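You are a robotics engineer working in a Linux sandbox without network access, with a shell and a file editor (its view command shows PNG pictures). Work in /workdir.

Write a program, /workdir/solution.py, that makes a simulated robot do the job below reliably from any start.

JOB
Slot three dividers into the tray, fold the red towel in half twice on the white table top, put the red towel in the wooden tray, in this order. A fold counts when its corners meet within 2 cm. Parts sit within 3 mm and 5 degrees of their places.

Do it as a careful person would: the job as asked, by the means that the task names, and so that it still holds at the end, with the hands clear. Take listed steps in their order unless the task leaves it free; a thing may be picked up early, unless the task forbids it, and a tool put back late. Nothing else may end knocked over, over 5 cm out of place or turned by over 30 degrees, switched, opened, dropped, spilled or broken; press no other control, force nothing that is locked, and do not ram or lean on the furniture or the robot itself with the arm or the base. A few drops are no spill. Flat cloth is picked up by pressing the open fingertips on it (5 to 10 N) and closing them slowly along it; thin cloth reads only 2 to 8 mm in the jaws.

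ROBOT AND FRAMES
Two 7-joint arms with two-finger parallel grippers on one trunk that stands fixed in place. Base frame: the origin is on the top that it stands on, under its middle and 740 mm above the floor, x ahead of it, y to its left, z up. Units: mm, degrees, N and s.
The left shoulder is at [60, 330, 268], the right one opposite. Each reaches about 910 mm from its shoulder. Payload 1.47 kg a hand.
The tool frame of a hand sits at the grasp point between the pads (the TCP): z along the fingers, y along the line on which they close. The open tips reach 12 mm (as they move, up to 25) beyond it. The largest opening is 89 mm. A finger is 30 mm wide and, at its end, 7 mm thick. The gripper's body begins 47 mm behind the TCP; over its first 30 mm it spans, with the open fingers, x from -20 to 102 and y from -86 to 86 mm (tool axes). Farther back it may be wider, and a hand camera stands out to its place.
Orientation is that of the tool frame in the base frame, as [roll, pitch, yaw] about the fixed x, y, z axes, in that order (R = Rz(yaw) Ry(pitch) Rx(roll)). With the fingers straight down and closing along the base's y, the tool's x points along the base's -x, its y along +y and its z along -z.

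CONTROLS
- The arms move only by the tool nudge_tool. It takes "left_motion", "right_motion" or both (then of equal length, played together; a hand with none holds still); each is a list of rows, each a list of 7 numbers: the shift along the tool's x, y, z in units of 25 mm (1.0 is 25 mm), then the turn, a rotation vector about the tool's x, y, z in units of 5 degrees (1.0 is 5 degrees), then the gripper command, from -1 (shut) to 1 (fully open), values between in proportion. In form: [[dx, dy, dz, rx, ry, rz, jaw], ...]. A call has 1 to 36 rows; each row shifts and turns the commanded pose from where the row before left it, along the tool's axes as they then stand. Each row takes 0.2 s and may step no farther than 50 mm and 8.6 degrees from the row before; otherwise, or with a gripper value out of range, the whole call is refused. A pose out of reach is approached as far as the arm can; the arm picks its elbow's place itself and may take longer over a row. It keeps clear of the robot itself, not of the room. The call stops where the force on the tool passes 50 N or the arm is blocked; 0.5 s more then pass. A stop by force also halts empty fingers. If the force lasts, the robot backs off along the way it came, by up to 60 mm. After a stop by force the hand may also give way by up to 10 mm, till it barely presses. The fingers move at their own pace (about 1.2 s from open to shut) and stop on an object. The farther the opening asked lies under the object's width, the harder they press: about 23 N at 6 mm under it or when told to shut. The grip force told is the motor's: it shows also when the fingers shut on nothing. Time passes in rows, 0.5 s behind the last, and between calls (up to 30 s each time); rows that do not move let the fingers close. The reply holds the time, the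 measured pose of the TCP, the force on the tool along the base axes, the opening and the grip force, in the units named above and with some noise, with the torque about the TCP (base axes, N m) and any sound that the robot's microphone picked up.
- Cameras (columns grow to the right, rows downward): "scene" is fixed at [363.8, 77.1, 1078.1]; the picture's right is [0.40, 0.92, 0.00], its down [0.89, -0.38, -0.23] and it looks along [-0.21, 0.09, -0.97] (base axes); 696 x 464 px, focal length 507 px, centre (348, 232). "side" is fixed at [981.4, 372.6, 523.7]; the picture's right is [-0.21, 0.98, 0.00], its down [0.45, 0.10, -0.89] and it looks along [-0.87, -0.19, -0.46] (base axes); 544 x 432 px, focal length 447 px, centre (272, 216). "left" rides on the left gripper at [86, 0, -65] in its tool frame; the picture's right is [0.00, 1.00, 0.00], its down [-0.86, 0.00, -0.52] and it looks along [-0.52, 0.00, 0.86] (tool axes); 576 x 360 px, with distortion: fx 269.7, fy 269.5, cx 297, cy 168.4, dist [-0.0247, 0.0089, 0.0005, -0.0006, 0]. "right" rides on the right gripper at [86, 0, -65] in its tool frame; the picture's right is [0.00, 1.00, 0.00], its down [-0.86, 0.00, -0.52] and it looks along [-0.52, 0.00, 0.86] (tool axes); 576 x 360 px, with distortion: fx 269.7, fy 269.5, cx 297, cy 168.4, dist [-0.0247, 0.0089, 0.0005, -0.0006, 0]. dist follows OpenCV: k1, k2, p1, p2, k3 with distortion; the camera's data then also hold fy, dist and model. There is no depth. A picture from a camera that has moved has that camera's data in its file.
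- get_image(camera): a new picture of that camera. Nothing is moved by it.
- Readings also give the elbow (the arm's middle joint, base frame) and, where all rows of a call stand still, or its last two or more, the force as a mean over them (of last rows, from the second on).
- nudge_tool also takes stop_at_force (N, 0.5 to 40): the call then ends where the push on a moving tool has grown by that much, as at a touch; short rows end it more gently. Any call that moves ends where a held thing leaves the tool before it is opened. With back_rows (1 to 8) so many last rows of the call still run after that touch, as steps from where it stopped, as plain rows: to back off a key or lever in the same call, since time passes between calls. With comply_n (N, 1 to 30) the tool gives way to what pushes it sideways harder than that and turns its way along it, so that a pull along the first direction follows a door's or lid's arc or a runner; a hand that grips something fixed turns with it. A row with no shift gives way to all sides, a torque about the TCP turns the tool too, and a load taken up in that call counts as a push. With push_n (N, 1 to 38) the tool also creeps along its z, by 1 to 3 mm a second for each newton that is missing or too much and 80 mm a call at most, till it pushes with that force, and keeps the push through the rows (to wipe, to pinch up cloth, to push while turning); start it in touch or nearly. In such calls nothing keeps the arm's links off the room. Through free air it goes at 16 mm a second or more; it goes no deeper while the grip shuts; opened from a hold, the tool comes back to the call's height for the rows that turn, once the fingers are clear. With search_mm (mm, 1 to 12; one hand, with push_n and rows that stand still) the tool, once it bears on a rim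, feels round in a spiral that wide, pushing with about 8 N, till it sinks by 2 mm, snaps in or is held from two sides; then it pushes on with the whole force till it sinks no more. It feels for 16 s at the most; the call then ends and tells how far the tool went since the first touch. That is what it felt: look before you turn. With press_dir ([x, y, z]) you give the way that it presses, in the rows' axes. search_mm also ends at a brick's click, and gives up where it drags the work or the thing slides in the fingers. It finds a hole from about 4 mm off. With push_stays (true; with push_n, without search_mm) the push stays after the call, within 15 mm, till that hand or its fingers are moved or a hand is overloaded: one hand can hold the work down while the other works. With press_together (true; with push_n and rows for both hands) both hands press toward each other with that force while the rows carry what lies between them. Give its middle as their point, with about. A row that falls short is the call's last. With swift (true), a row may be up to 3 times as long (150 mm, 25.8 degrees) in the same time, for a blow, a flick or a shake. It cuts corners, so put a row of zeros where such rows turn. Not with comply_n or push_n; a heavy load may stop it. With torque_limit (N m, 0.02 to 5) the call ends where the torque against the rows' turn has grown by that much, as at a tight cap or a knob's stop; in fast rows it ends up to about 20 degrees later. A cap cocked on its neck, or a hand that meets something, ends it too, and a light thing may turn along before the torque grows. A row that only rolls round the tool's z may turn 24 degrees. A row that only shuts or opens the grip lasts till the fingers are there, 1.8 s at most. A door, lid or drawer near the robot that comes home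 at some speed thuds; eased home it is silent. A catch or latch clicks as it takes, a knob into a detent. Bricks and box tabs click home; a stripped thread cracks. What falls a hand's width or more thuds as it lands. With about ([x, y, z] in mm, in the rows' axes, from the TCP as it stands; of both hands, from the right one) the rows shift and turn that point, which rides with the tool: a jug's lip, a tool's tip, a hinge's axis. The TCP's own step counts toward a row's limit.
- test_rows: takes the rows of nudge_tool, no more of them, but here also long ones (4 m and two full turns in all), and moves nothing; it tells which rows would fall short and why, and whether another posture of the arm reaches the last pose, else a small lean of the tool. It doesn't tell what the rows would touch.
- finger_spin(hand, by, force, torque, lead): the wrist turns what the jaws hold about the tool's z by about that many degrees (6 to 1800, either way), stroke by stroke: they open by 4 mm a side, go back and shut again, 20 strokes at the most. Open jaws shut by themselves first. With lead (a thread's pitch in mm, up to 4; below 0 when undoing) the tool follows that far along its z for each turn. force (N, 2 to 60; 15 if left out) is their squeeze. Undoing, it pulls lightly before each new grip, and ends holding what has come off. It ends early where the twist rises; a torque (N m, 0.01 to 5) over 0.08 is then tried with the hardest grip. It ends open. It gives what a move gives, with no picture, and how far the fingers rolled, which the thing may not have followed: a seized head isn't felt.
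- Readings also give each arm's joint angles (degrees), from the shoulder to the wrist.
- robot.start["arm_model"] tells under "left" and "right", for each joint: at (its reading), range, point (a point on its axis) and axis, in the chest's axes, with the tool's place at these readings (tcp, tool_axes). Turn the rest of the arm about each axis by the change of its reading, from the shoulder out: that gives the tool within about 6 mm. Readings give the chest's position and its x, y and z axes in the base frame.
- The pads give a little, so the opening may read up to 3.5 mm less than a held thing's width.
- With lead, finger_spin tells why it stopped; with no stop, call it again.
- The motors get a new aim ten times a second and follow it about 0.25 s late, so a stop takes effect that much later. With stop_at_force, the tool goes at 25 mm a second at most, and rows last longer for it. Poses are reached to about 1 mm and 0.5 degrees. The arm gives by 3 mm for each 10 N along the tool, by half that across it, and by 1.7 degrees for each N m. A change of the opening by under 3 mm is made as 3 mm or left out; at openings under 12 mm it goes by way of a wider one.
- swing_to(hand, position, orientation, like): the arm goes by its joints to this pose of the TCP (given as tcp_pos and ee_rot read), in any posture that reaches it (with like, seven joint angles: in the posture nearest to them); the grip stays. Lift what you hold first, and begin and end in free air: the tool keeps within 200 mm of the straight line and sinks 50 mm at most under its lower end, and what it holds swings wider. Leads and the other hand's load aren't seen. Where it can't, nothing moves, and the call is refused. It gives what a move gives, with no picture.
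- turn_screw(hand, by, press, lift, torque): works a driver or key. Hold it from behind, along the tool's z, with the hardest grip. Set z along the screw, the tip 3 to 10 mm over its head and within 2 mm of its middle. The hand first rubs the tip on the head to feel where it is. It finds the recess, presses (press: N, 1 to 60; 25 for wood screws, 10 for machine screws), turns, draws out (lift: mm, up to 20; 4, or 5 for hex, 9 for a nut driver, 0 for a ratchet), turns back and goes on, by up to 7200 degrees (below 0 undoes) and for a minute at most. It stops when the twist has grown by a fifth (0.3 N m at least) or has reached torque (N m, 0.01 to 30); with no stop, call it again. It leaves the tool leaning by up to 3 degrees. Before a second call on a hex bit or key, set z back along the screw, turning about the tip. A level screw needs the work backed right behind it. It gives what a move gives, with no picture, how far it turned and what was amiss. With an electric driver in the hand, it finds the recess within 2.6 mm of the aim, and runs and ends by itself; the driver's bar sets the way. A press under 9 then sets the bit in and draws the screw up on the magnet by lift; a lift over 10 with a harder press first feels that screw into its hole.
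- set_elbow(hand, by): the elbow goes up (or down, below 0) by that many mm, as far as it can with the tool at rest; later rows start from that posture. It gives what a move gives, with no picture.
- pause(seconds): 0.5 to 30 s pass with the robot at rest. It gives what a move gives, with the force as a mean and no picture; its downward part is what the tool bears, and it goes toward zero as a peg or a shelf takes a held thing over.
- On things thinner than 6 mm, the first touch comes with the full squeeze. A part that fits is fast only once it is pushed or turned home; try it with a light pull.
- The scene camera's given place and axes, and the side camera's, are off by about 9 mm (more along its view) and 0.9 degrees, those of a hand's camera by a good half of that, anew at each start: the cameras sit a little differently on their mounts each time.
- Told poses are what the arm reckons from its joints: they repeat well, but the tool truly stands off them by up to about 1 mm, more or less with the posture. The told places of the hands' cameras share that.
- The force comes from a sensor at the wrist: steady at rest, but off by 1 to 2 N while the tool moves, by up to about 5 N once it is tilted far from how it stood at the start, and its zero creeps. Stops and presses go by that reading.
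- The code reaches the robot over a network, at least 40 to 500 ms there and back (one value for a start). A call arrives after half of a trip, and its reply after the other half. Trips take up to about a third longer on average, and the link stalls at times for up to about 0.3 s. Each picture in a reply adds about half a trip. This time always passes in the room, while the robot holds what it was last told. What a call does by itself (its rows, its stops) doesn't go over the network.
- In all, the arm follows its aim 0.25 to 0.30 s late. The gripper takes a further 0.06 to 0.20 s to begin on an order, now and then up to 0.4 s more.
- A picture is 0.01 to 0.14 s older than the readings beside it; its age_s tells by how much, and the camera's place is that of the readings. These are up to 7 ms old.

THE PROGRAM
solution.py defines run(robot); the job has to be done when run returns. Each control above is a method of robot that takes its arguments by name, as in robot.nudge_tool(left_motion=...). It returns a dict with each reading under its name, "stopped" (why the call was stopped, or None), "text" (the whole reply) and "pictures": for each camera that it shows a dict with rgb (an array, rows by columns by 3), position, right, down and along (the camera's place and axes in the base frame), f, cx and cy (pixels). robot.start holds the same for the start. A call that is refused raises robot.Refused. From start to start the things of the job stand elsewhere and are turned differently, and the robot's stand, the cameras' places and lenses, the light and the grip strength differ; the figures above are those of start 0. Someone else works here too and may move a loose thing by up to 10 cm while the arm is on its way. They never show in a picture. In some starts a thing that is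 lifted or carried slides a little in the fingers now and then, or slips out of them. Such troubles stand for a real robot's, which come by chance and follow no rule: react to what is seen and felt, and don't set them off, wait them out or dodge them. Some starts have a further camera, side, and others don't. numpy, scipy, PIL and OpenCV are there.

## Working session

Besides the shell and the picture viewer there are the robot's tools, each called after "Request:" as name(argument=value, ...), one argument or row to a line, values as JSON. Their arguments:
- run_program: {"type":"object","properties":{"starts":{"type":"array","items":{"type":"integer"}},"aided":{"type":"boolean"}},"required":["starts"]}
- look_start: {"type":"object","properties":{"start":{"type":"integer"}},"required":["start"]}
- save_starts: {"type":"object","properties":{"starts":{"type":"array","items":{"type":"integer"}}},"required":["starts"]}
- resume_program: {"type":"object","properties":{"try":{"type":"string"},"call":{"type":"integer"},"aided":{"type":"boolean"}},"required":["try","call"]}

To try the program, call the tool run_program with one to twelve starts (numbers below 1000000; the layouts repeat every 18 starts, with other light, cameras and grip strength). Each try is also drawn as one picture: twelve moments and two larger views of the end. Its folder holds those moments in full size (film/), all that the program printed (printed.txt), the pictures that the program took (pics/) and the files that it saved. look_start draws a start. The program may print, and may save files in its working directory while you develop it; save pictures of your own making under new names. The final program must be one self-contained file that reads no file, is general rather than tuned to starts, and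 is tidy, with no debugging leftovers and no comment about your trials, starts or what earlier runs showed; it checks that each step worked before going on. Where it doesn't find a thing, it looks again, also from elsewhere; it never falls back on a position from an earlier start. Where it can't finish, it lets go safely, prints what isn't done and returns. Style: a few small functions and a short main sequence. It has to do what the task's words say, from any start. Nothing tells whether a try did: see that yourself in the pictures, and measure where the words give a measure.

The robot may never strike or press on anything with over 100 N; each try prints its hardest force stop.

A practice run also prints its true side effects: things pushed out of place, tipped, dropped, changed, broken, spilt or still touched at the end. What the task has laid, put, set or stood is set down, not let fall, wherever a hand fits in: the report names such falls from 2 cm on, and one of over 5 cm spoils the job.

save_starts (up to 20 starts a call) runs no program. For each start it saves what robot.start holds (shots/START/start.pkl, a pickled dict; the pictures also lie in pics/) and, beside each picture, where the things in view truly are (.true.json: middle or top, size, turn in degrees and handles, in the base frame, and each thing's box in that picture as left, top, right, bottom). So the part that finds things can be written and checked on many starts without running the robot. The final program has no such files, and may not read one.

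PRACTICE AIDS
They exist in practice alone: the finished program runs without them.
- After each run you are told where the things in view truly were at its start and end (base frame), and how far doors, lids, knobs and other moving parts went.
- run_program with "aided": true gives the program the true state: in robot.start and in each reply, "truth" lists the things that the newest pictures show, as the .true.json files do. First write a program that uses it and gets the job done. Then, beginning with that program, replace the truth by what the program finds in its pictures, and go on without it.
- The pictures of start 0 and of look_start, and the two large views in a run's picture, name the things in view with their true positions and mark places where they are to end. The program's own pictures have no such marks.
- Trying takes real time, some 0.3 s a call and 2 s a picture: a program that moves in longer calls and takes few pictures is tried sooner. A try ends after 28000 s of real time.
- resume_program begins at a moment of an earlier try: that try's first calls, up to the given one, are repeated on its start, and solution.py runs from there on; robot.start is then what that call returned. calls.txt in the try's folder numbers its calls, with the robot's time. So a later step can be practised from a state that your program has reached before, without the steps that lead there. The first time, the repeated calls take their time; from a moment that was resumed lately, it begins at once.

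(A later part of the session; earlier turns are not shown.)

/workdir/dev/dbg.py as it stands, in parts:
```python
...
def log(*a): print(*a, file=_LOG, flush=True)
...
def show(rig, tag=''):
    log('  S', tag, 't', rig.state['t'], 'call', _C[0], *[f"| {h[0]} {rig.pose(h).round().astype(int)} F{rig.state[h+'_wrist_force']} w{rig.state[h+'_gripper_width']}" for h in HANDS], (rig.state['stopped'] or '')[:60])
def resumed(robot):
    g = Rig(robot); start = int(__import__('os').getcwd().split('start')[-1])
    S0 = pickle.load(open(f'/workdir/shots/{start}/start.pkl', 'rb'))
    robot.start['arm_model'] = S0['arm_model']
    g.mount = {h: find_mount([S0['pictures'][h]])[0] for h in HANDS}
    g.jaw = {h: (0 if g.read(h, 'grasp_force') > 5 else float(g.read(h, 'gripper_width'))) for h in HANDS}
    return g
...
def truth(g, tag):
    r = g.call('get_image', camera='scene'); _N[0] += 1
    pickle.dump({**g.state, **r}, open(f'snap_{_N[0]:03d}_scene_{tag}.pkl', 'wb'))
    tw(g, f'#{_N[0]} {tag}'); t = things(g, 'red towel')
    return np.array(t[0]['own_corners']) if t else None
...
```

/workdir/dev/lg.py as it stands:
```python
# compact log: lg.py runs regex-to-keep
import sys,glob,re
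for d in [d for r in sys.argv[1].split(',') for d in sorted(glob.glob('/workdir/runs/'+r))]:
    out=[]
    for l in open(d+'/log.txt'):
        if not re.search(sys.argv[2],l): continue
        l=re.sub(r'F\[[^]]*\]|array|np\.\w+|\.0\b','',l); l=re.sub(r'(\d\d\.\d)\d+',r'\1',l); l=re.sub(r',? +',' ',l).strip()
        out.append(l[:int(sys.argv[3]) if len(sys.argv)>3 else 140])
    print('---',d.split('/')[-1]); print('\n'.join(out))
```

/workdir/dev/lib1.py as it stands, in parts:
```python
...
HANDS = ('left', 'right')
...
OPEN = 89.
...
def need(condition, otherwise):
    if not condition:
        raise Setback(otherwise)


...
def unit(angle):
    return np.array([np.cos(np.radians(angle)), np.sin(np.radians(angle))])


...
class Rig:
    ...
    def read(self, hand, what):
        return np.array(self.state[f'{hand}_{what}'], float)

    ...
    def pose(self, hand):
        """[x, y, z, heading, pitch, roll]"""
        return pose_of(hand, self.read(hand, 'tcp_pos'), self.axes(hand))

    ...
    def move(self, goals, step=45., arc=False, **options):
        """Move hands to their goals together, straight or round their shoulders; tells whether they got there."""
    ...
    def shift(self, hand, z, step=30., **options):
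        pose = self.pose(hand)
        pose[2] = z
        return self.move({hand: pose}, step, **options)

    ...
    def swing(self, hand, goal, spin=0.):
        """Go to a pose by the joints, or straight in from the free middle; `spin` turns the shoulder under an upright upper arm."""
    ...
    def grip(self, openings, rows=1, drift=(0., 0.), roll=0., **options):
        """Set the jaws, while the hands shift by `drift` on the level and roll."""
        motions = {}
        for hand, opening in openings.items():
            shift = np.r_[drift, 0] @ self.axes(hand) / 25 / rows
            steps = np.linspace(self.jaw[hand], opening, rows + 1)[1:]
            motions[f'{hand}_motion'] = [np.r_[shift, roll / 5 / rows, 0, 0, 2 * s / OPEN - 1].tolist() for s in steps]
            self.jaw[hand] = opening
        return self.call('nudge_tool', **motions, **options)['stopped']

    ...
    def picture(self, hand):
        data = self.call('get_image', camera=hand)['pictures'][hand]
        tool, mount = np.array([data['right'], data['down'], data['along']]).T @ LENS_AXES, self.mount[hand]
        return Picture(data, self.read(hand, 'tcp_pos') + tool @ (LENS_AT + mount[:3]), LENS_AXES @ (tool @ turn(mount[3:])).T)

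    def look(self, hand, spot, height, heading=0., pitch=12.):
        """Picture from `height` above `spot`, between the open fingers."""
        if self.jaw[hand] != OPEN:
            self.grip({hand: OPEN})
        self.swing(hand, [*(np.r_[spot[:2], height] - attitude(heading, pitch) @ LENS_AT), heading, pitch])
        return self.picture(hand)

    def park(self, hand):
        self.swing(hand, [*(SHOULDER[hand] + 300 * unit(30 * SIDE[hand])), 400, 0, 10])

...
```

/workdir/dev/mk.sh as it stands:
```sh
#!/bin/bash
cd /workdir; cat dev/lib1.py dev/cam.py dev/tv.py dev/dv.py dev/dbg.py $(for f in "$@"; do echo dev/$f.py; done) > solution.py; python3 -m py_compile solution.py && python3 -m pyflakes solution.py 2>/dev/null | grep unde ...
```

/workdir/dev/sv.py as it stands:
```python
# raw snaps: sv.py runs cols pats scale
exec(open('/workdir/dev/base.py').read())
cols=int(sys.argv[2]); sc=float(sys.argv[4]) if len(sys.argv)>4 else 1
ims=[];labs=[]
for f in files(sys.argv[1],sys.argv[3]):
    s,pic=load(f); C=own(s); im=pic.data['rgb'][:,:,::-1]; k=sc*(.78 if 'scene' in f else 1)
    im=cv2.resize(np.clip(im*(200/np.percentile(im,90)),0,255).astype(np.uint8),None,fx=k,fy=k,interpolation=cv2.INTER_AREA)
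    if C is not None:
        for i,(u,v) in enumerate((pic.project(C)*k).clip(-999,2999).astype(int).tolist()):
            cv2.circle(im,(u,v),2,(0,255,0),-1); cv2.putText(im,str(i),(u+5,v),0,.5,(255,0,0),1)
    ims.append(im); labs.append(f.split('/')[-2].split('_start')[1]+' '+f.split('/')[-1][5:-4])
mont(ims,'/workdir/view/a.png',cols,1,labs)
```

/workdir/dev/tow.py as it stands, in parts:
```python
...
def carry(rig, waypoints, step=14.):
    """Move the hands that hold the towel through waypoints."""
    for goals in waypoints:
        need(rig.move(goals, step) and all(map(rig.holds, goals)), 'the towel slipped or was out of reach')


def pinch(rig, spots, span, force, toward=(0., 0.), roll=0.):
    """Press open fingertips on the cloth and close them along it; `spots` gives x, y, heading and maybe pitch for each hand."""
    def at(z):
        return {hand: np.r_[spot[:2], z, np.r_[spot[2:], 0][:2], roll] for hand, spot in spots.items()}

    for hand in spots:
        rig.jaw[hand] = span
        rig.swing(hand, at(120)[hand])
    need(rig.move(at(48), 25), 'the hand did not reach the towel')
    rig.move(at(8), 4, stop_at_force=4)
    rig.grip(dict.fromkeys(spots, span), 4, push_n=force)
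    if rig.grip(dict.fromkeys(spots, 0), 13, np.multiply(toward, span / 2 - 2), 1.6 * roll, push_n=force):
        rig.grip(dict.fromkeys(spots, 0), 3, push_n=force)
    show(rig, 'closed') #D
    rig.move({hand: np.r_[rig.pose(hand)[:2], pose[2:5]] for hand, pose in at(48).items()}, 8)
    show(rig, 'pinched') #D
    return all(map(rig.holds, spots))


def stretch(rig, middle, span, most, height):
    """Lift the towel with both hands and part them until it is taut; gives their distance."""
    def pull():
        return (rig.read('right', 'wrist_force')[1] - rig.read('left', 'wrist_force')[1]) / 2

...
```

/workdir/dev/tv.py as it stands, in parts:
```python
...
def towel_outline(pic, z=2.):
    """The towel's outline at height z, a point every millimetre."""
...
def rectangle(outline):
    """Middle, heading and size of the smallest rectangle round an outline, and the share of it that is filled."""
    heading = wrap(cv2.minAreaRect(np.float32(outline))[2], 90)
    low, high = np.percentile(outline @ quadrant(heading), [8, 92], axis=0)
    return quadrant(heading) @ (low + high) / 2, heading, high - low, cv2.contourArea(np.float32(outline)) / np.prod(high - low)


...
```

View /workdir/view/a.png

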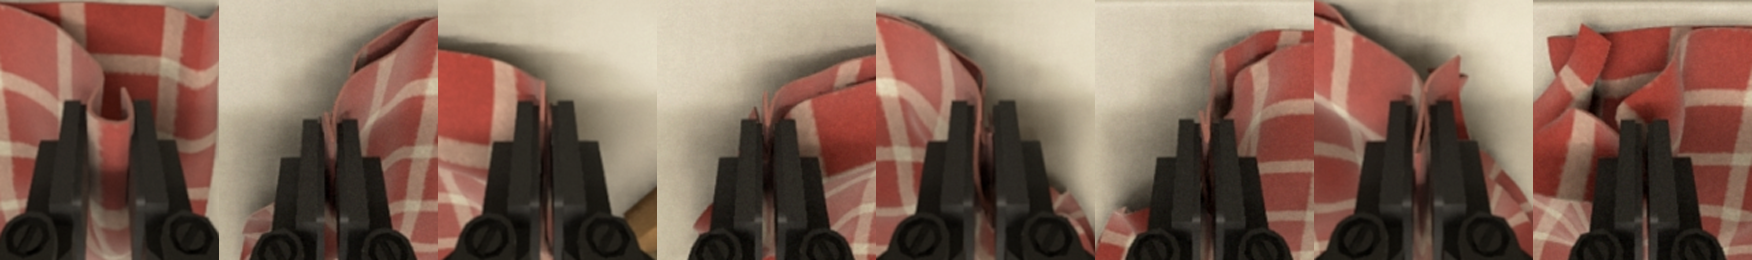

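```bash
cd /workdir && for r in 041 042 044 045 046 059 060 061 062 063 064 065 066 067; do echo "-- $r"; grep '^  T' runs/${r}_start8/log.txt | sed -E 's/,//g; s/t [0-9.]+ call [0-9]+//; s/ +/ /g; s/#[0-9]+//' | awk '{k=$0; sub(/^ T +[a-z]+/,"",k); if(k!=p) print; p=k}' | cut -c4-100 | head -5; done
```

```text
-- 041
 run ([[415 -11 2] [416 312 1] [414 321 1] [415 -6 1]] 0.51 9.0)
 pinched ([[418 30 2] [415 278 1] [410 295 1] [416 27 1]] 0.42 49.0)
 up ([[416 147 36] [406 157 42] [411 153 15] [411 153 35]] 0.07 195.0)
 up ([[415 182 6] [408 207 12] [411 185 1] [413 185 5]] 0.07 166.0)
 laid ([[414 149 1] [410 187 9] [410 173 1] [413 166 1]] 0.23 51.0)
-- 042
 run ([[415 -11 2] [416 312 1] [414 321 1] [415 -6 1]] 0.51 9.0)
 pinched ([[415 26 2] [429 262 2] [427 277 1] [415 28 1]] 0.41 48.0)
 up ([[415 145 68] [422 152 86] [421 153 63] [407 152 69]] 0.07 229.0)
 up ([[473 47 51] [483 40 71] [480 41 46] [478 53 51]] 0.07 212.0)
 mid ([[457 51 40] [466 42 59] [466 45 34] [464 57 40]] 0.07 206.0)
-- 044
 run ([[415 -11 2] [416 312 1] [414 321 1] [415 -6 1]] 0.51 9.0)
 pinched ([[413 24 2] [411 282 1] [406 301 1] [413 28 1]] 0.43 45.0)
 up ([[413 154 55] [405 158 58] [389 155 23] [408 161 55]] 0.06 215.0)
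 up ([[413 176 51] [405 180 55] [388 178 20] [408 183 51]] 0.07 211.0)
 laid ([[422 114 1] [407 128 1] [398 164 1] [418 123 7]] 0.23 46.0)
-- 045
 run ([[415 -11 2] [416 312 1] [414 321 1] [415 -6 1]] 0.51 9.0)
 pinched ([[423 -5 2] [419 306 1] [416 319 1] [421 -2 1]] 0.49 27.0)
 up ([[421 132 30] [403 176 27] [395 276 2] [357 37 1]] 0.29 156.0)
 up ([[420 206 49] [407 226 53] [379 288 2] [252 87 1]] 0.23 181.0)
 laid ([[431 110 1] [408 148 1] [337 247 1] [253 62 1]] 0.33 42.0)
-- 046
 run ([[415 -11 2] [416 312 1] [414 321 1] [415 -6 1]] 0.51 9.0)
 pinched ([[415 26 2] [431 262 2] [429 277 1] [416 28 1]] 0.4 51.0)
 up ([[416 146 56] [420 157 77] [424 150 55] [412 153 58]] 0.07 217.0)
 up ([[421 202 48] [427 211 67] [428 210 46] [416 209 50]] 0.06 208.0)
 laid ([[427 119 1] [435 124 6] [435 140 5] [426 129 3]] 0.23 49.0)
-- 059
 begin ([[415 -11 2] [416 312 1] [414 321 1] [415 -6 1]] 0.51 9.0 'spread' 332)
 fourfold ([[406 187 51] [404 196 57] [401 194 32] [397 196 53]] 0.07 211.0 'spread' 25)
 fold2 ([[410 148 1] [410 166 1] [403 188 1] [408 154 4]] 0.28 17.0 'spread' 40)
 squareup ([[410 148 1] [410 166 1] [403 188 1] [408 154 4]] 0.28 17.0 'spread' 40)
 squareup ([[407 172 1] [403 194 1] [395 211 1] [405 178 4]] 0.29 16.0 'spread' 40)
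-- 060
-- 061
-- 062
-- 063
 fourfold ([[400 142 74] [396 241 83] [400 235 71] [392 147 75]] 0.17 203.0 'spread' 99)
 laid ([[420 60 1] [401 161 8] [413 154 1] [417 66 14]] 0.26 48.0 'spread' 103)
 run ([[420 60 1] [400 165 5] [414 154 1] [417 64 15]] 0.27 45.0 'spread' 106)
-- 064
 pinched ([[420 31 2] [420 270 2] [417 286 1] [420 35 1]] 0.4 51.0 'spread' 255)
-- 065
 start ([[415 -11 2] [416 312 1] [414 321 1] [415 -6 1]] 0.51 9.0 'spread' 332)
-- 066
 pinched ([[409 12 23] [417 289 1] [413 302 1] [409 12 18]] 0.46 46.0 'spread' 290)
 hang ([[411 -5 304] [419 -18 27] [418 -17 2] [411 -4 299]] 0.06 328.0 'spread' 302)
 hang ([[411 -5 304] [418 -17 26] [417 -16 2] [411 -5 299]] 0.06 328.0 'spread' 302)
 up ([[411 174 138] [428 33 12] [418 7 1] [411 175 133]] 0.29 161.0 'spread' 216)
 short ([[412 104 51] [428 33 12] [418 8 1] [412 105 46]] 0.3 76.0 'spread' 108)
-- 067
 pinched ([[409 -3 19] [415 286 1] [413 296 1] [403 6 22]] 0.43 44.0 'spread' 299)
 pinched ([[409 -3 19] [415 286 1] [413 296 1] [403 6 22]] 0.43 45.0 'spread' 299)
 hang ([[406 -24 334] [400 -21 85] [376 -9 38] [399 -17 337]] 0.08 359.0 'spread' 299)
 up ([[406 189 141] [421 132 12] [369 57 1] [399 197 144]] 0.27 167.0 'spread' 202)
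 up ([[406 189 141] [421 132 12] [369 57 1] [399 197 145]] 0.26 167.0 'spread' 203)
```

```bash
cd /workdir && python3 - <<'E'
p='dev/tow.py'; s=open(p).read()
s=s.replace("np.r_[spot[2:], 0][:2], roll] for hand","np.r_[spot[2:], 0][:2], roll * np.dot(toward, unit(spot[2] + 90))] for hand")
s=s.replace("np.multiply(toward, span / 2 - 2), 1.6 * roll, push_n","np.multiply(toward, span / 2 - 2), 1.3 * roll, push_n")
open(p,'w').write(s)
p='dev/lib1.py'; s=open(p).read()
s=s.replace("np.r_[shift, roll / 5 / rows, 0, 0,","np.r_[shift, roll * np.sign(shift[1]) / 5 / rows, 0, 0,")
s=s.replace("on the level and roll.","on the level and the fingers swing that way by `roll`.")
open(p,'w').write(s)
E
cat > dev/xr.py <<'E'
def outer_corner(outline, ways):
    way = outline @ ways
    tip = way[way.sum(1).argmax()]
    return ways @ np.percentile(way[np.linalg.norm(way - tip, axis=1) < 35], 85, axis=0)

def second_fold(rig, side):
    near, far = HANDS[::side]
    out, inset = {near: -1, far: 1}, {near: 10, far: 26}
    outline = towel_outline(rig.look(near, [380, 80 * side], 300), 3)
    ends = {hand: outer_corner(outline, np.diag([out[hand], -side])) for hand in out}
    log('ends', ends)
    need(pinch(rig, {hand: [*(ends[hand] + [-inset[hand] * out[hand], 31 * side]), 90 - 90 * out[hand]] for hand in out}, 68, 7, (0, side), 2.3), 'missed')
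    rig.picture(far, 'pinched')
    span = rig.pose(far)[0] - rig.pose(near)[0]
    reach = ends[far][0] - rig.pose(far)[0]
    aim = {near: np.array([208., 195 * side]), far: np.array([208. + span, 195 * side])}

    def at(short, z, roll=0):
        return {hand: [*(aim[hand] - [0, short * side]), z, 90 - 90 * out[hand], 0, -roll * side * out[hand] * (1 if hand == far else .5)] for hand in out}

    carry(rig, [at(170, 90), at(195, 150), at(165, 125)])
    for short, z in ((105, 80),):
        carry(rig, [at(short, z)], 10)
        seen = {hand: outer_corner(towel_outline(rig.picture(hand)), np.diag([out[hand], side])) for hand in out}
        log('seen', seen)
        aim = {far: seen[far] - [reach, 0], near: np.array([seen[far][0] - reach - span, seen[near][1]])}
    carry(rig, [at(78, 58, 15), at(54, 38, 25)], 8)
    rig.picture(far, 'laid'); show(rig)
    rig.jaw = dict.fromkeys(HANDS, 70)
    rig.move(at(62, 34), 4)
    rig.picture(far, 'off')
    rig.move(at(-25, 33), 7)
    rig.picture(far, 'swept')
    rig.move(at(-40, 80), 12)
    rig.picture(far, 'lifted'); rig.picture(near, 'lifted')
    rig.move(at(90, 220))
    rig.park(far)

def stow(rig, side, place):
    hand = HANDS[::side][0]
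    centre, heading, size, _ = rectangle(towel_outline(rig.look(hand, [370, 110 * side], 300), 5))
    log('packet', centre, heading, size)
    spot = centre - (size[1] / 2 - 28) * unit(heading + 90 * side)
    need(pinch(rig, {hand: [*spot, heading + 180]}, 72, 6, unit(heading + 90 * side), 4.5), 'the folded towel was not caught')
    rig.picture(hand, 'spine')
    def at(xy, z, h): return {hand: [*xy, z, h]}
    mid = np.array([290., 150 * side])
    for a in (0, 30, 60, 90, 120, 150, 180):
        h = 180 * side + a * side
        carry(rig, [at(mid + [0, a / 3 * side] + (55 + a / 4) * unit(h + 90 * side), 55, h)], 14)
    rig.picture(hand, 'turned')
    carry(rig, [at([place[0], 390 * side], 100, 0), at([place[0], 470 * side], 100, 0)], 12)
    rig.picture(hand, 'rim')
    carry(rig, [at([place[0], 510 * side], 80, 0), at([place[0], 545 * side], 60, 0), at([place[0], 590 * side], 42, 0)], 10)
    rig.picture(hand, 'in')
    rig.grip({hand: 36}, 3)
    rig.move(at([place[0], 590 * side], 110, 0), 12)
    rig.look(hand, place + [40, 0], 280)

@guarded
def run(robot):
    rig = resumed(robot); rig.truth = robot.start.get('truth', [])
    second_fold(rig, 1)
    C = truth(rig, 'folded')
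    if np.linalg.norm(C[:, None] - C, axis=2).max() < 35: stow(rig, 1, np.array([275., 550]))
E
dev/mk.sh tow xr
```

```text
(no output)
```

Request:
resume_program(
  try="040_start8",
  call=169,
  aided=true,
)

```text
start 8: the program ran to its end; ended at 411 s after 62 calls; force stops 0; side effects: none; picture: runs/074_start8/film.png
truly, at the start (base frame, mm): tray divider middle [262.0, -159.0, 30.0], turned 145.0 degrees; tray divider middle [284.0, -126.0, 30.0], turned 145.0 degrees; tray divider middle [307.0, -93.0, 30.0], turned 145.0 degrees; red towel middle [210.0, 162.0, 20.0], its own corners [[270.0, 258.0, 1.0], [165.0, 260.0, 3.0], [83.0, 53.0, 1.0], [297.0, 104.0, 1.0]], 28% lying open; white table top top [100.0, 200.0, 0.0], turned 90.0 degrees; wooden tray top [274.0, 550.0, 6.0], turned 90.0 degrees; wooden tray middle [222.0, 550.0, 20.0], turned 90.0 degrees; slotted block middle [284.0, -126.0, 11.0], turned 145.0 degrees
truly, at the end (base frame, mm): tray divider middle [262.0, -159.0, 30.0], turned 145.0 degrees; tray divider middle [284.0, -126.0, 30.0], turned 145.0 degrees; tray divider middle [307.0, -93.0, 30.0], turned 145.0 degrees; red towel middle [280.0, 555.0, 11.0], its own corners [[183.0, 475.0, 19.0], [171.0, 478.0, 8.0], [172.0, 470.0, 7.0], [182.0, 518.0, 29.0]], 27% lying open; white table top top [100.0, 200.0, 0.0], turned 90.0 degrees; wooden tray top [274.0, 550.0, 6.0], turned 90.0 degrees; wooden tray middle [222.0, 550.0, 20.0], turned 90.0 degrees
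```

```bash
cd /workdir; python3 dev/lg.py '074*' '.' 130; python3 dev/sv.py '074*' 3 'right_' 0.85
```

```text
--- 074_start8
T #1 secondfold t 317.4 call 3 ([[415 -11 2] [416 312 1] [414 321 1] [415 -6 1]] 0.51 9 'spread' 332)
ends {'left': ([203. -7.]) 'right': ([414. -10.])}
S closed t 333.8 call 10 | l [215 53 27 180 -1 1] w11.5 | r [390 53 28 0 0 0] w7.6
S pinched t 335 call 11 | l [ 214 56 46 -180 0 0] w11.5 | r [388 53 43 0 0 0] w5.3
T #2 pinched t 335 call 12 ([[413 52 23] [412 309 1] [410 318 1] [412 53 24]] 0.42 51 'spread' 266)
T #3 secondfold t 341.8 call 17 ([[408 88 60] [424 193 1] [421 204 1] [406 89 60]] 0.29 87 'spread' 130)
T #4 secondfold t 341.8 call 18 ([[408 88 60] [424 193 1] [421 204 1] [406 89 60]] 0.3 87 'spread' 130)
seen {'left': ([206. 212.]) 'right': ([421.  205.9])}
T #5 laid t 346.3 call 21 ([[420 143 20] [425 200 1] [422 210 1] [419 144 20]] 0.26 43 'spread' 69)
S t 346.3 call 21 | l [221 158 38 180 0 12] w11.5 | r [395 152 37 0 0 -25] w5.3
T #6 off t 348 call 23 ([[418 155 25] [425 201 1] [422 210 1] [417 157 19]] 0.26 37 'spread' 60)
T #7 swept t 351.5 call 25 ([[418 208 18] [425 201 1] [422 211 1] [415 197 27]] 0.26 27 'spread' 30)
T #8 lifted t 353.3 call 27 ([[422 214 18] [429 208 1] [425 217 1] [416 211 73]] 0.25 73 'spread' 73)
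T #9 lifted t 353.3 call 28 ([[422 214 18] [429 208 1] [425 217 1] [416 211 73]] 0.25 73 'spread' 73)
T #10 folded t 359.7 call 32 ([[425 215 11] [429 208 1] [425 217 1] [429 195 23]] 0.26 26 'spread' 31)
T #11 stow t 365.1 call 35 ([[425 215 11] [429 208 1] [425 217 1] [429 195 23]] 0.26 26 'spread' 31)
packet [325.8 138. ] 0 [209. 158.]
S closed t 379 call 40 | l [ 328 118 29 -180 0 2] w11.5 | r [ 320 -479 400 0 10 0] w69.7
S pinched t 380.2 call 41 | l [ 326 120 45 -180 0 0] w11.2 | r [ 320 -479 400 0 10 0] w69.7
T #12 spine t 380.2 call 42 ([[421 229 12] [425 221 1] [422 230 1] [424 204 24]] 0.22 53 'spread' 34)
T #13 turned t 391.6 call 50 ([[163 271 16] [158 278 1] [156 267 1] [178 299 23]] 0.21 62 'spread' 44)
T #14 rim t 396.1 call 53 ([[184 375 10] [172 381 1] [175 371 1] [184 402 21]] 0.18 112 'spread' 37)
T #15 in t 401.8 call 57 ([[184 471 18] [172 474 8] [173 466 7] [184 514 28]] 0.22 57 'spread' 53)
T #16 stow t 410.7 call 62 ([[183 475 19] [171 478 8] [172 470 7] [182 518 29]] 0.27 35 'spread' 53)
```

View /workdir/view/a.png

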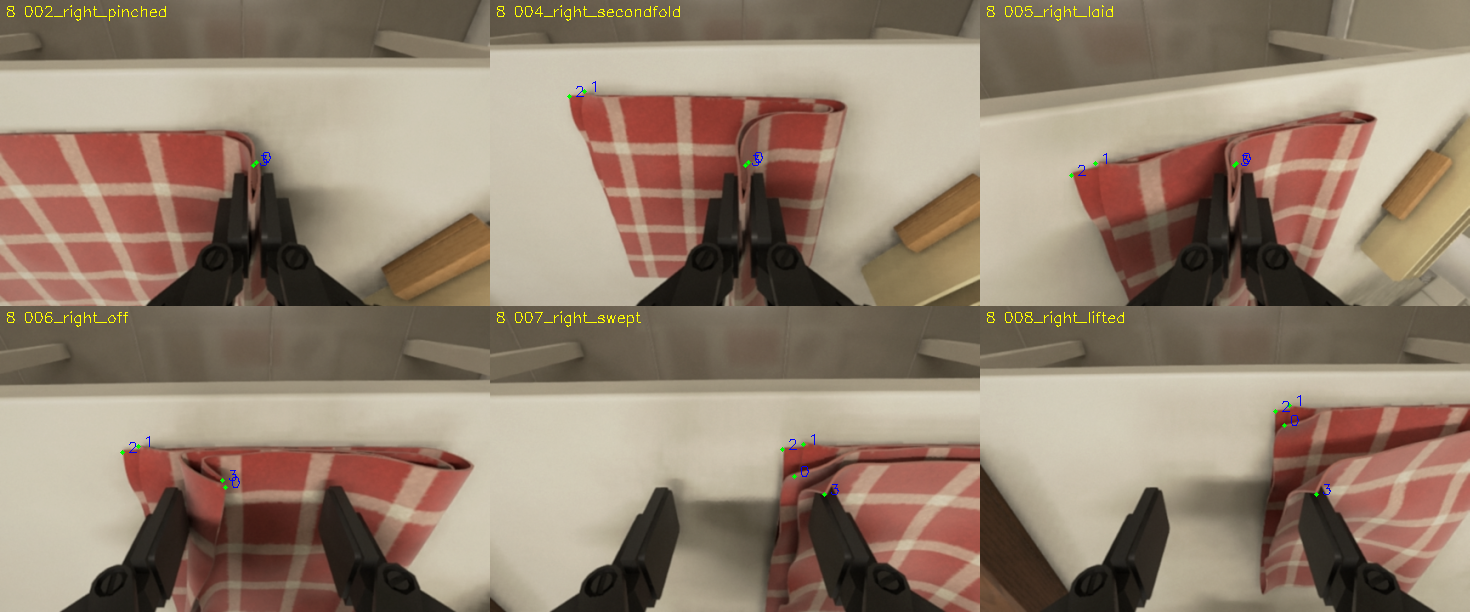

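```bash
cd /workdir && cp dev/xr.py dev/xr2.py && cat > dev/xs.py <<'E'
def outer_corner(outline, ways):
    way = outline @ ways
    tip = way[way.sum(1).argmax()]
    return ways @ np.percentile(way[np.linalg.norm(way - tip, axis=1) < 35], 85, axis=0)

def second_fold(rig, side):
    near, far = HANDS[::side]
    rig.park(far)
    centre, heading, size, filled = rectangle(towel_outline(rig.look(near, [380, 150 * side], 340, 0, 8), 3))
    log('rect', centre, heading, size, filled)
    way = unit(heading - 90 * side)
    def at(s, z, roll=0): return {near: [*(centre + 15 * unit(heading) + s * way), z, heading, 0, roll * side]}
    need(pinch(rig, {near: np.delete(at(31 - size[1] / 2, 0)[near][:4], 2)}, 68, 7, way, 2.3), 'missed')
    rig.picture(near, 'pinched')
    carry(rig, [at(-80, 70), at(-30, 115), at(0, 125)], 10)
    rig.picture(near, 'top'); truth(rig, 'top')
    carry(rig, [at(50, 105, 10), at(85, 70, 20)], 10)
    rig.picture(near, 'down'); truth(rig, 'down')
    carry(rig, [at(112, 40, 25)], 8)
    rig.picture(near, 'laid'); show(rig)
    rig.jaw[near] = 70
    rig.move(at(104, 40), 4)
    rig.move(at(104, 90), 12)
    rig.picture(near, 'off')
    rig.move(at(90, 80, -30), 12); rig.move(at(100, 49, -30), 12)
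    rig.move(at(195, 49, -30), 7)
    rig.picture(near, 'swept')
    rig.move(at(215, 100, -30), 12)
    rig.picture(near, 'lifted')
    rig.look(near, centre + 80 * way + [60, 0], 300)

@guarded
def run(robot):
    rig = resumed(robot); rig.truth = robot.start.get('truth', [])
    second_fold(rig, 1)
E
dev/mk.sh tow xs
```

```text
(no output)
```

Request:
resume_program(
  try="040_start8",
  call=169,
  aided=true,
)

```text
start 8: the program ran to its end; ended at 357 s after 34 calls; force stops 0; side effects: none; picture: runs/075_start8/film.png
truly, at the start (base frame, mm): tray divider middle [262.0, -159.0, 30.0], turned 145.0 degrees; tray divider middle [284.0, -126.0, 30.0], turned 145.0 degrees; tray divider middle [307.0, -93.0, 30.0], turned 145.0 degrees; red towel middle [210.0, 162.0, 20.0], its own corners [[270.0, 258.0, 1.0], [165.0, 260.0, 3.0], [83.0, 53.0, 1.0], [297.0, 104.0, 1.0]], 28% lying open; white table top top [100.0, 200.0, 0.0], turned 90.0 degrees; wooden tray top [274.0, 550.0, 6.0], turned 90.0 degrees; wooden tray middle [222.0, 550.0, 20.0], turned 90.0 degrees; slotted block middle [284.0, -126.0, 11.0], turned 145.0 degrees
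truly, at the end (base frame, mm): tray divider middle [262.0, -159.0, 30.0], turned 145.0 degrees; tray divider middle [284.0, -126.0, 30.0], turned 145.0 degrees; tray divider middle [307.0, -93.0, 30.0], turned 145.0 degrees; red towel middle [317.0, 11.0, 5.0], its own corners [[399.0, -91.0, 2.0], [401.0, -47.0, 16.0], [407.0, -5.0, 8.0], [400.0, -86.0, 1.0]], 24% lying open; white table top top [100.0, 200.0, 0.0], turned 90.0 degrees; wooden tray top [274.0, 550.0, 6.0], turned 90.0 degrees; slotted block middle [284.0, -126.0, 11.0], turned 145.0 degrees
```

```bash
cd /workdir; python3 dev/lg.py '075*' '.' 130; python3 dev/sv.py '075*' 3 'left_pin,left_top,left_down,laid,off,swept,lifted,011_' 0.8
```

```text
--- 075_start8
T #1 secondfold t 318.1 call 4 ([[415 -11 2] [416 312 1] [414 321 1] [415 -6 1]] 0.51 9 'spread' 332)
rect [310. 153.8] 0.00039357872446998954 [212. 321.6] 0.9888863187092555
S closed t 328.5 call 9 | l [326 251 27 0 0 1] w6.4 | r [ 320 -480 400 0 10 0] w59.6
S pinched t 329.8 call 10 | l [325 250 45 -1 0 0] w6.4 | r [ 320 -480 400 0 10 0] w59.6
T #2 pinched t 329.8 call 11 ([[415 -7 2] [360 280 17] [367 282 1] [416 -3 1]] 0.45 46 'spread' 292)
T #3 top t 334.9 call 15 ([[415 -8 2] [350 188 98] [354 183 76] [416 -3 1]] 0.3 125 'spread' 227)
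T #4 top t 334.9 call 16 ([[415 -8 2] [350 188 97] [354 183 76] [416 -3 1]] 0.3 125 'spread' 227)
T #5 down t 338.9 call 19 ([[415 -8 2] [350 109 53] [350 111 35] [416 -3 1]] 0.26 73 'spread' 143)
T #6 down t 338.9 call 20 ([[415 -8 2] [350 108 53] [350 111 35] [416 -3 1]] 0.26 73 'spread' 142)
T #7 laid t 341.2 call 22 ([[415 -8 2] [352 81 25] [354 86 8] [416 -3 1]] 0.24 44 'spread' 112)
S t 341.2 call 22 | l [325 42 39 0 0 25] w6.4 | r [ 320 -480 400 0 10 0] w59.6
T #8 off t 344.6 call 25 ([[415 -8 2] [406 64 17] [400 80 8] [416 -3 1]] 0.24 27 'spread' 89)
T #9 swept t 351.1 call 29 ([[399 -91 2] [402 -42 25] [396 -4 16] [401 -86 1]] 0.24 34 'spread' 88)
T #10 lifted t 352.9 call 31 ([[399 -91 2] [401 -47 16] [407 -5 8] [400 -86 1]] 0.24 25 'spread' 86)
T #11 secondfold t 356.6 call 34 ([[399 -91 2] [401 -47 16] [407 -5 8] [400 -86 1]] 0.24 25 'spread' 86)
```

View /workdir/view/a.png

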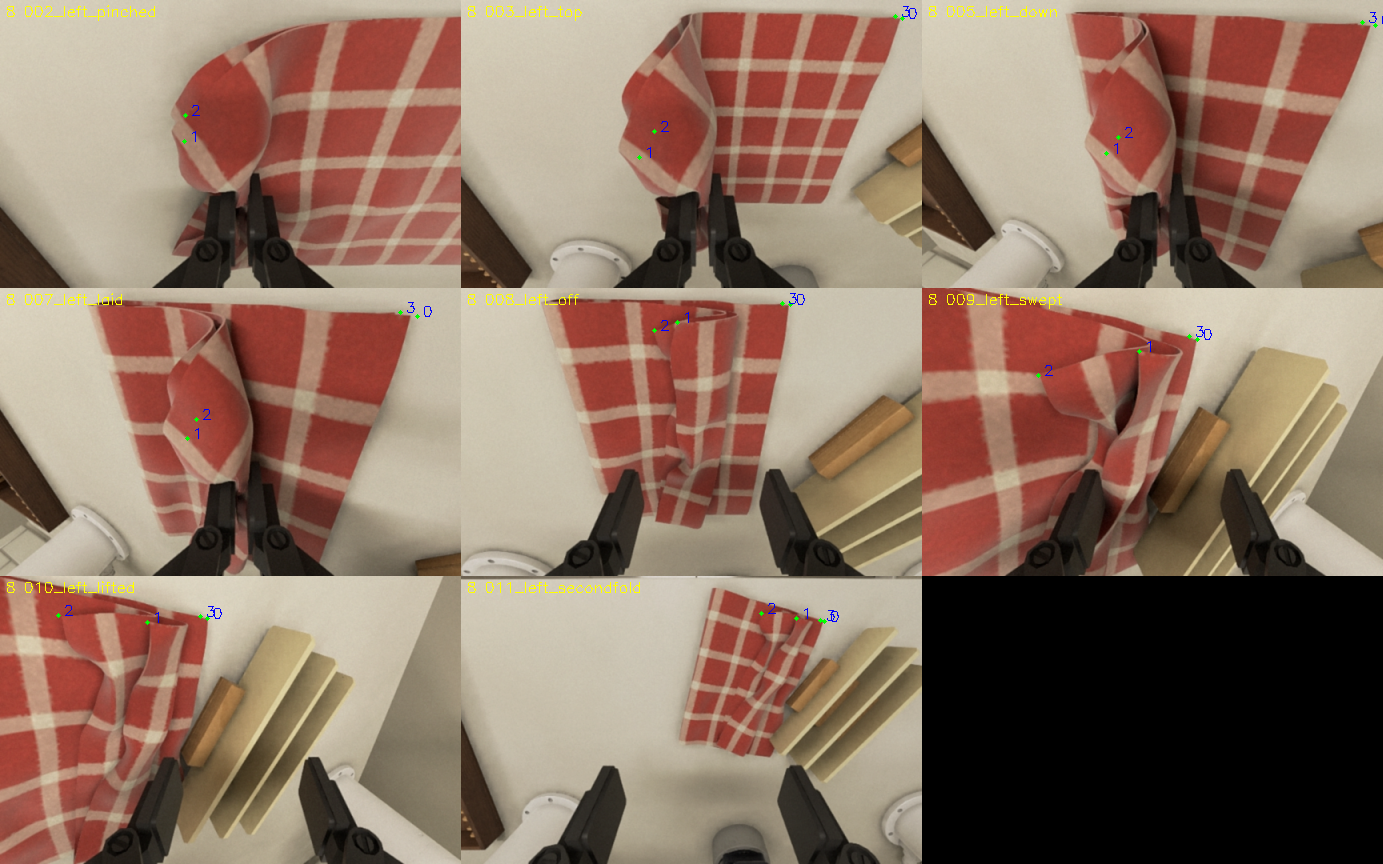

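```bash
cd /workdir && python3 - <<'E'
p='dev/tow.py'; s=open(p).read()
s=s.replace('''    show(rig, 'closed') #D
''','''    show(rig, 'closed') #D
    for _ in range(3):
        jammed = [hand for hand in spots if rig.read(hand, 'gripper_width') > most]
        if jammed:
            rig.move({hand: rig.pose(hand) + [0, 0, 3, 0, 0, 0] for hand in jammed})
            rig.grip(dict.fromkeys(jammed, 23), 3, np.multiply(toward, 6))
            rig.grip(dict.fromkeys(jammed, 23), 3, push_n=force)
            rig.grip(dict.fromkeys(jammed, 0), 6, np.multiply(toward, -5), push_n=force)
            show(rig, 'again') #D
''').replace("toward=(0., 0.), roll=0.):","toward=(0., 0.), roll=0., most=OPEN):")
open(p,'w').write(s)
s=open('dev/xr2.py').read()
a=s.index('def second_fold'); b=s.index('def stow')
s=s[:a]+'''def second_fold(rig, side):
    near, far = HANDS[::side]
    out, inset, pitch = {near: -1, far: 1}, {near: 8, far: 44}, {near: 0, far: -10}
    outline = towel_outline(rig.look(near, [380, 80 * side], 300), 3)
    ends = {hand: outer_corner(outline, np.diag([out[hand], -side])) for hand in out}
    need(pinch(rig, {hand: [*(ends[hand] + [-inset[hand] * out[hand] + 4 * (hand == far), 23 * side]), 90 - 90 * out[hand], pitch[hand]] for hand in out}, 52, 7, (0, side), 3, 7.5), 'missed')
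    rig.picture(far, 'pinched')
    span = rig.pose(far)[0] - rig.pose(near)[0]
    reach = ends[far][0] - rig.pose(far)[0]
    bite = np.mean([(rig.pose(hand)[1] - ends[hand][1]) * side for hand in out]); log('bite', bite)
    aim = {near: np.array([208., 190 * side]), far: np.array([208. + span, 190 * side])}

    def at(short, z, roll=0):
        return {hand: [*(aim[hand] - [0, short * side]), z, 90 - 90 * out[hand], pitch[hand], -roll * side * out[hand] * (1 if hand == far else .5)] for hand in out}

    carry(rig, [at(180, 95), at(200, 162), at(162, 135)])
    for short, z in ((100, 85),):
        carry(rig, [at(short, z)], 10)
        seen = {hand: outer_corner(towel_outline(rig.picture(hand)), np.diag([out[hand], side])) for hand in out}
        log('seen', seen)
        aim = {far: seen[far] - [reach, 0], near: np.array([seen[far][0] - reach - span, seen[near][1]])}
    carry(rig, [at(bite + 16, 58, 15), at(bite - 8, 38, 25)], 8)
    rig.picture(far, 'laid'); show(rig)
    rig.grip(dict.fromkeys(HANDS, 30), 3)
    rig.move(at(bite - 12, 85, 10), 10)
    rig.picture(far, 'off')
    rig.move(at(90, 220))
    rig.park(far)
    rig.look(near, [300, 250 * side], 130, -90 * side, 40)
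    rig.look(near, [370, 110 * side], 250)

'''+s[b:]
s=s.replace("    C = truth(rig, 'folded')\n    if np.linalg.norm(C[:, None] - C, axis=2).max() < 35: stow(rig, 1, np.array([275., 550]))\n","")
s=s.replace("    rig.look(near, [300, 250 * side], 130, -90 * side, 40)\n","")
open('dev/xr.py','w').write(s)
E
dev/mk.sh tow xr
```

```text
(no output)
```

Request:
resume_program(
  try="040_start8",
  call=169,
  aided=true,
)

```text
start 8: the program ran to its end; ended at 382 s after 38 calls; force stops 0; side effects: none; picture: runs/076_start8/film.png
truly, at the start (base frame, mm): tray divider middle [262.0, -159.0, 30.0], turned 145.0 degrees; tray divider middle [284.0, -126.0, 30.0], turned 145.0 degrees; tray divider middle [307.0, -93.0, 30.0], turned 145.0 degrees; red towel middle [210.0, 162.0, 20.0], its own corners [[270.0, 258.0, 1.0], [165.0, 260.0, 3.0], [83.0, 53.0, 1.0], [297.0, 104.0, 1.0]], 28% lying open; white table top top [100.0, 200.0, 0.0], turned 90.0 degrees; wooden tray top [274.0, 550.0, 6.0], turned 90.0 degrees; wooden tray middle [222.0, 550.0, 20.0], turned 90.0 degrees; slotted block middle [284.0, -126.0, 11.0], turned 145.0 degrees
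truly, at the end (base frame, mm): tray divider middle [262.0, -159.0, 30.0], turned 145.0 degrees; tray divider middle [284.0, -126.0, 30.0], turned 145.0 degrees; tray divider middle [307.0, -93.0, 30.0], turned 145.0 degrees; red towel middle [318.0, 125.0, 5.0], its own corners [[419.0, 203.0, 18.0], [425.0, 195.0, 1.0], [422.0, 207.0, 1.0], [418.0, 159.0, 21.0]], 26% lying open; white table top top [100.0, 200.0, 0.0], turned 90.0 degrees; wooden tray top [274.0, 550.0, 6.0], turned 90.0 degrees; slotted block middle [284.0, -126.0, 11.0], turned 145.0 degrees
```

```bash
cd /workdir; python3 dev/lg.py '076*' '.' 130; python3 dev/sv.py '076*' 3 'right_,007_' 0.85
```

```text
--- 076_start8
T #1 secondfold t 317.4 call 3 ([[415 -11 2] [416 312 1] [414 321 1] [415 -6 1]] 0.51 9 'spread' 332)
S closed t 333.4 call 10 | l [213 36 27 180 0 1] w11.5 | r [375 37 29 0 -10 0] w12.9
S again t 339.6 call 14 | l [212 39 28 180 0 1] w10.4 | r [374 41 29 1 -10 0] w11.2
S again t 351.7 call 18 | l [ 212 41 27 -180 0 1] w5.9 | r [373 41 29 1 -10 0] w3.6
S pinched t 353.5 call 19 | l [212 42 44 180 0 0] w5.3 | r [372 39 44 0 -10 0] w3.6
T #2 pinched t 353.5 call 20 ([[402 30 16] [414 314 1] [411 325 1] [405 31 13]] 0.46 45 'spread' 295)
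bite 49.0
T #3 secondfold t 361.3 call 25 ([[398 79 56] [425 189 1] [423 201 1] [401 80 54]] 0.29 85 'spread' 136)
T #4 secondfold t 361.3 call 26 ([[398 79 56] [425 189 1] [423 201 1] [401 80 53]] 0.29 85 'spread' 136)
seen {'left': ([207.7 209. ]) 'right': ([422.5 202.7])}
T #5 laid t 366.7 call 29 ([[407 139 18] [425 196 1] [422 208 1] [410 138 16]] 0.26 38 'spread' 72)
S t 366.7 call 29 | l [ 220 168 38 -180 0 12] w5.3 | r [381 162 39 0 -10 -25] w3.6
T #6 off t 370.6 call 32 ([[419 203 18] [425 195 1] [422 207 1] [418 159 21]] 0.26 22 'spread' 52)
T #7 secondfold t 381.4 call 38 ([[419 203 18] [425 195 1] [422 207 1] [418 159 21]] 0.26 22 'spread' 52)
```

View /workdir/view/a.png

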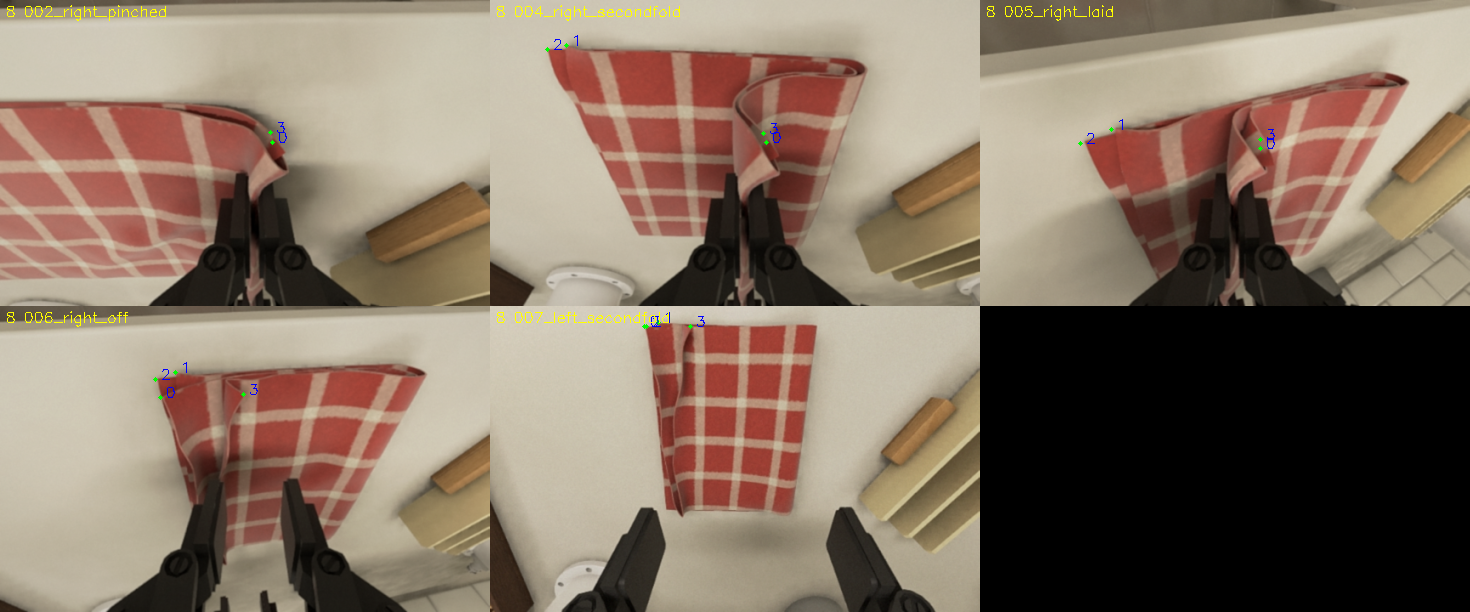

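```bash
cd /workdir && tail -4 runs/076_start8/calls.txt | cut -c1-120; cat > dev/xs.py <<'E'
def tipz(w): return np.interp(w, [0, 30, 60, 89], [25.5, 24.5, 21, 14])

@guarded
def run(robot):
    rig = resumed(robot); rig.truth = robot.start.get('truth', [])
    h = 'left'
    def side_view():
        rig.shift(h, 130)
        rig.swing(h, [330, 290, 110, -90, 30]); rig.picture(h, 'sideview')
    side_view()
    rig.jaw[h] = 0
    for x, tip, y0 in ((355, 13, 140), (240, 13, 145), (365, 9, 165)):
        rig.swing(h, [x, y0, 100, 0]); rig.grip({h: 0})
        rig.move({h: [x, y0, 25.5 + tip, 0]}, 14)
        rig.move({h: [x, 225, 25.5 + tip, 0]}, 7); rig.picture(h, 'swept')
        rig.move({h: [x, 235, 90, 0]}, 14); rig.picture(h, 'lifted')
    rig.grip({h: OPEN})
    side_view()
E
dev/mk.sh tow xs
```

```text
204 375.9 s swing_to
205 377.6 s nudge_tool
206 381.4 s swing_to
207 381.5 s get_image
```

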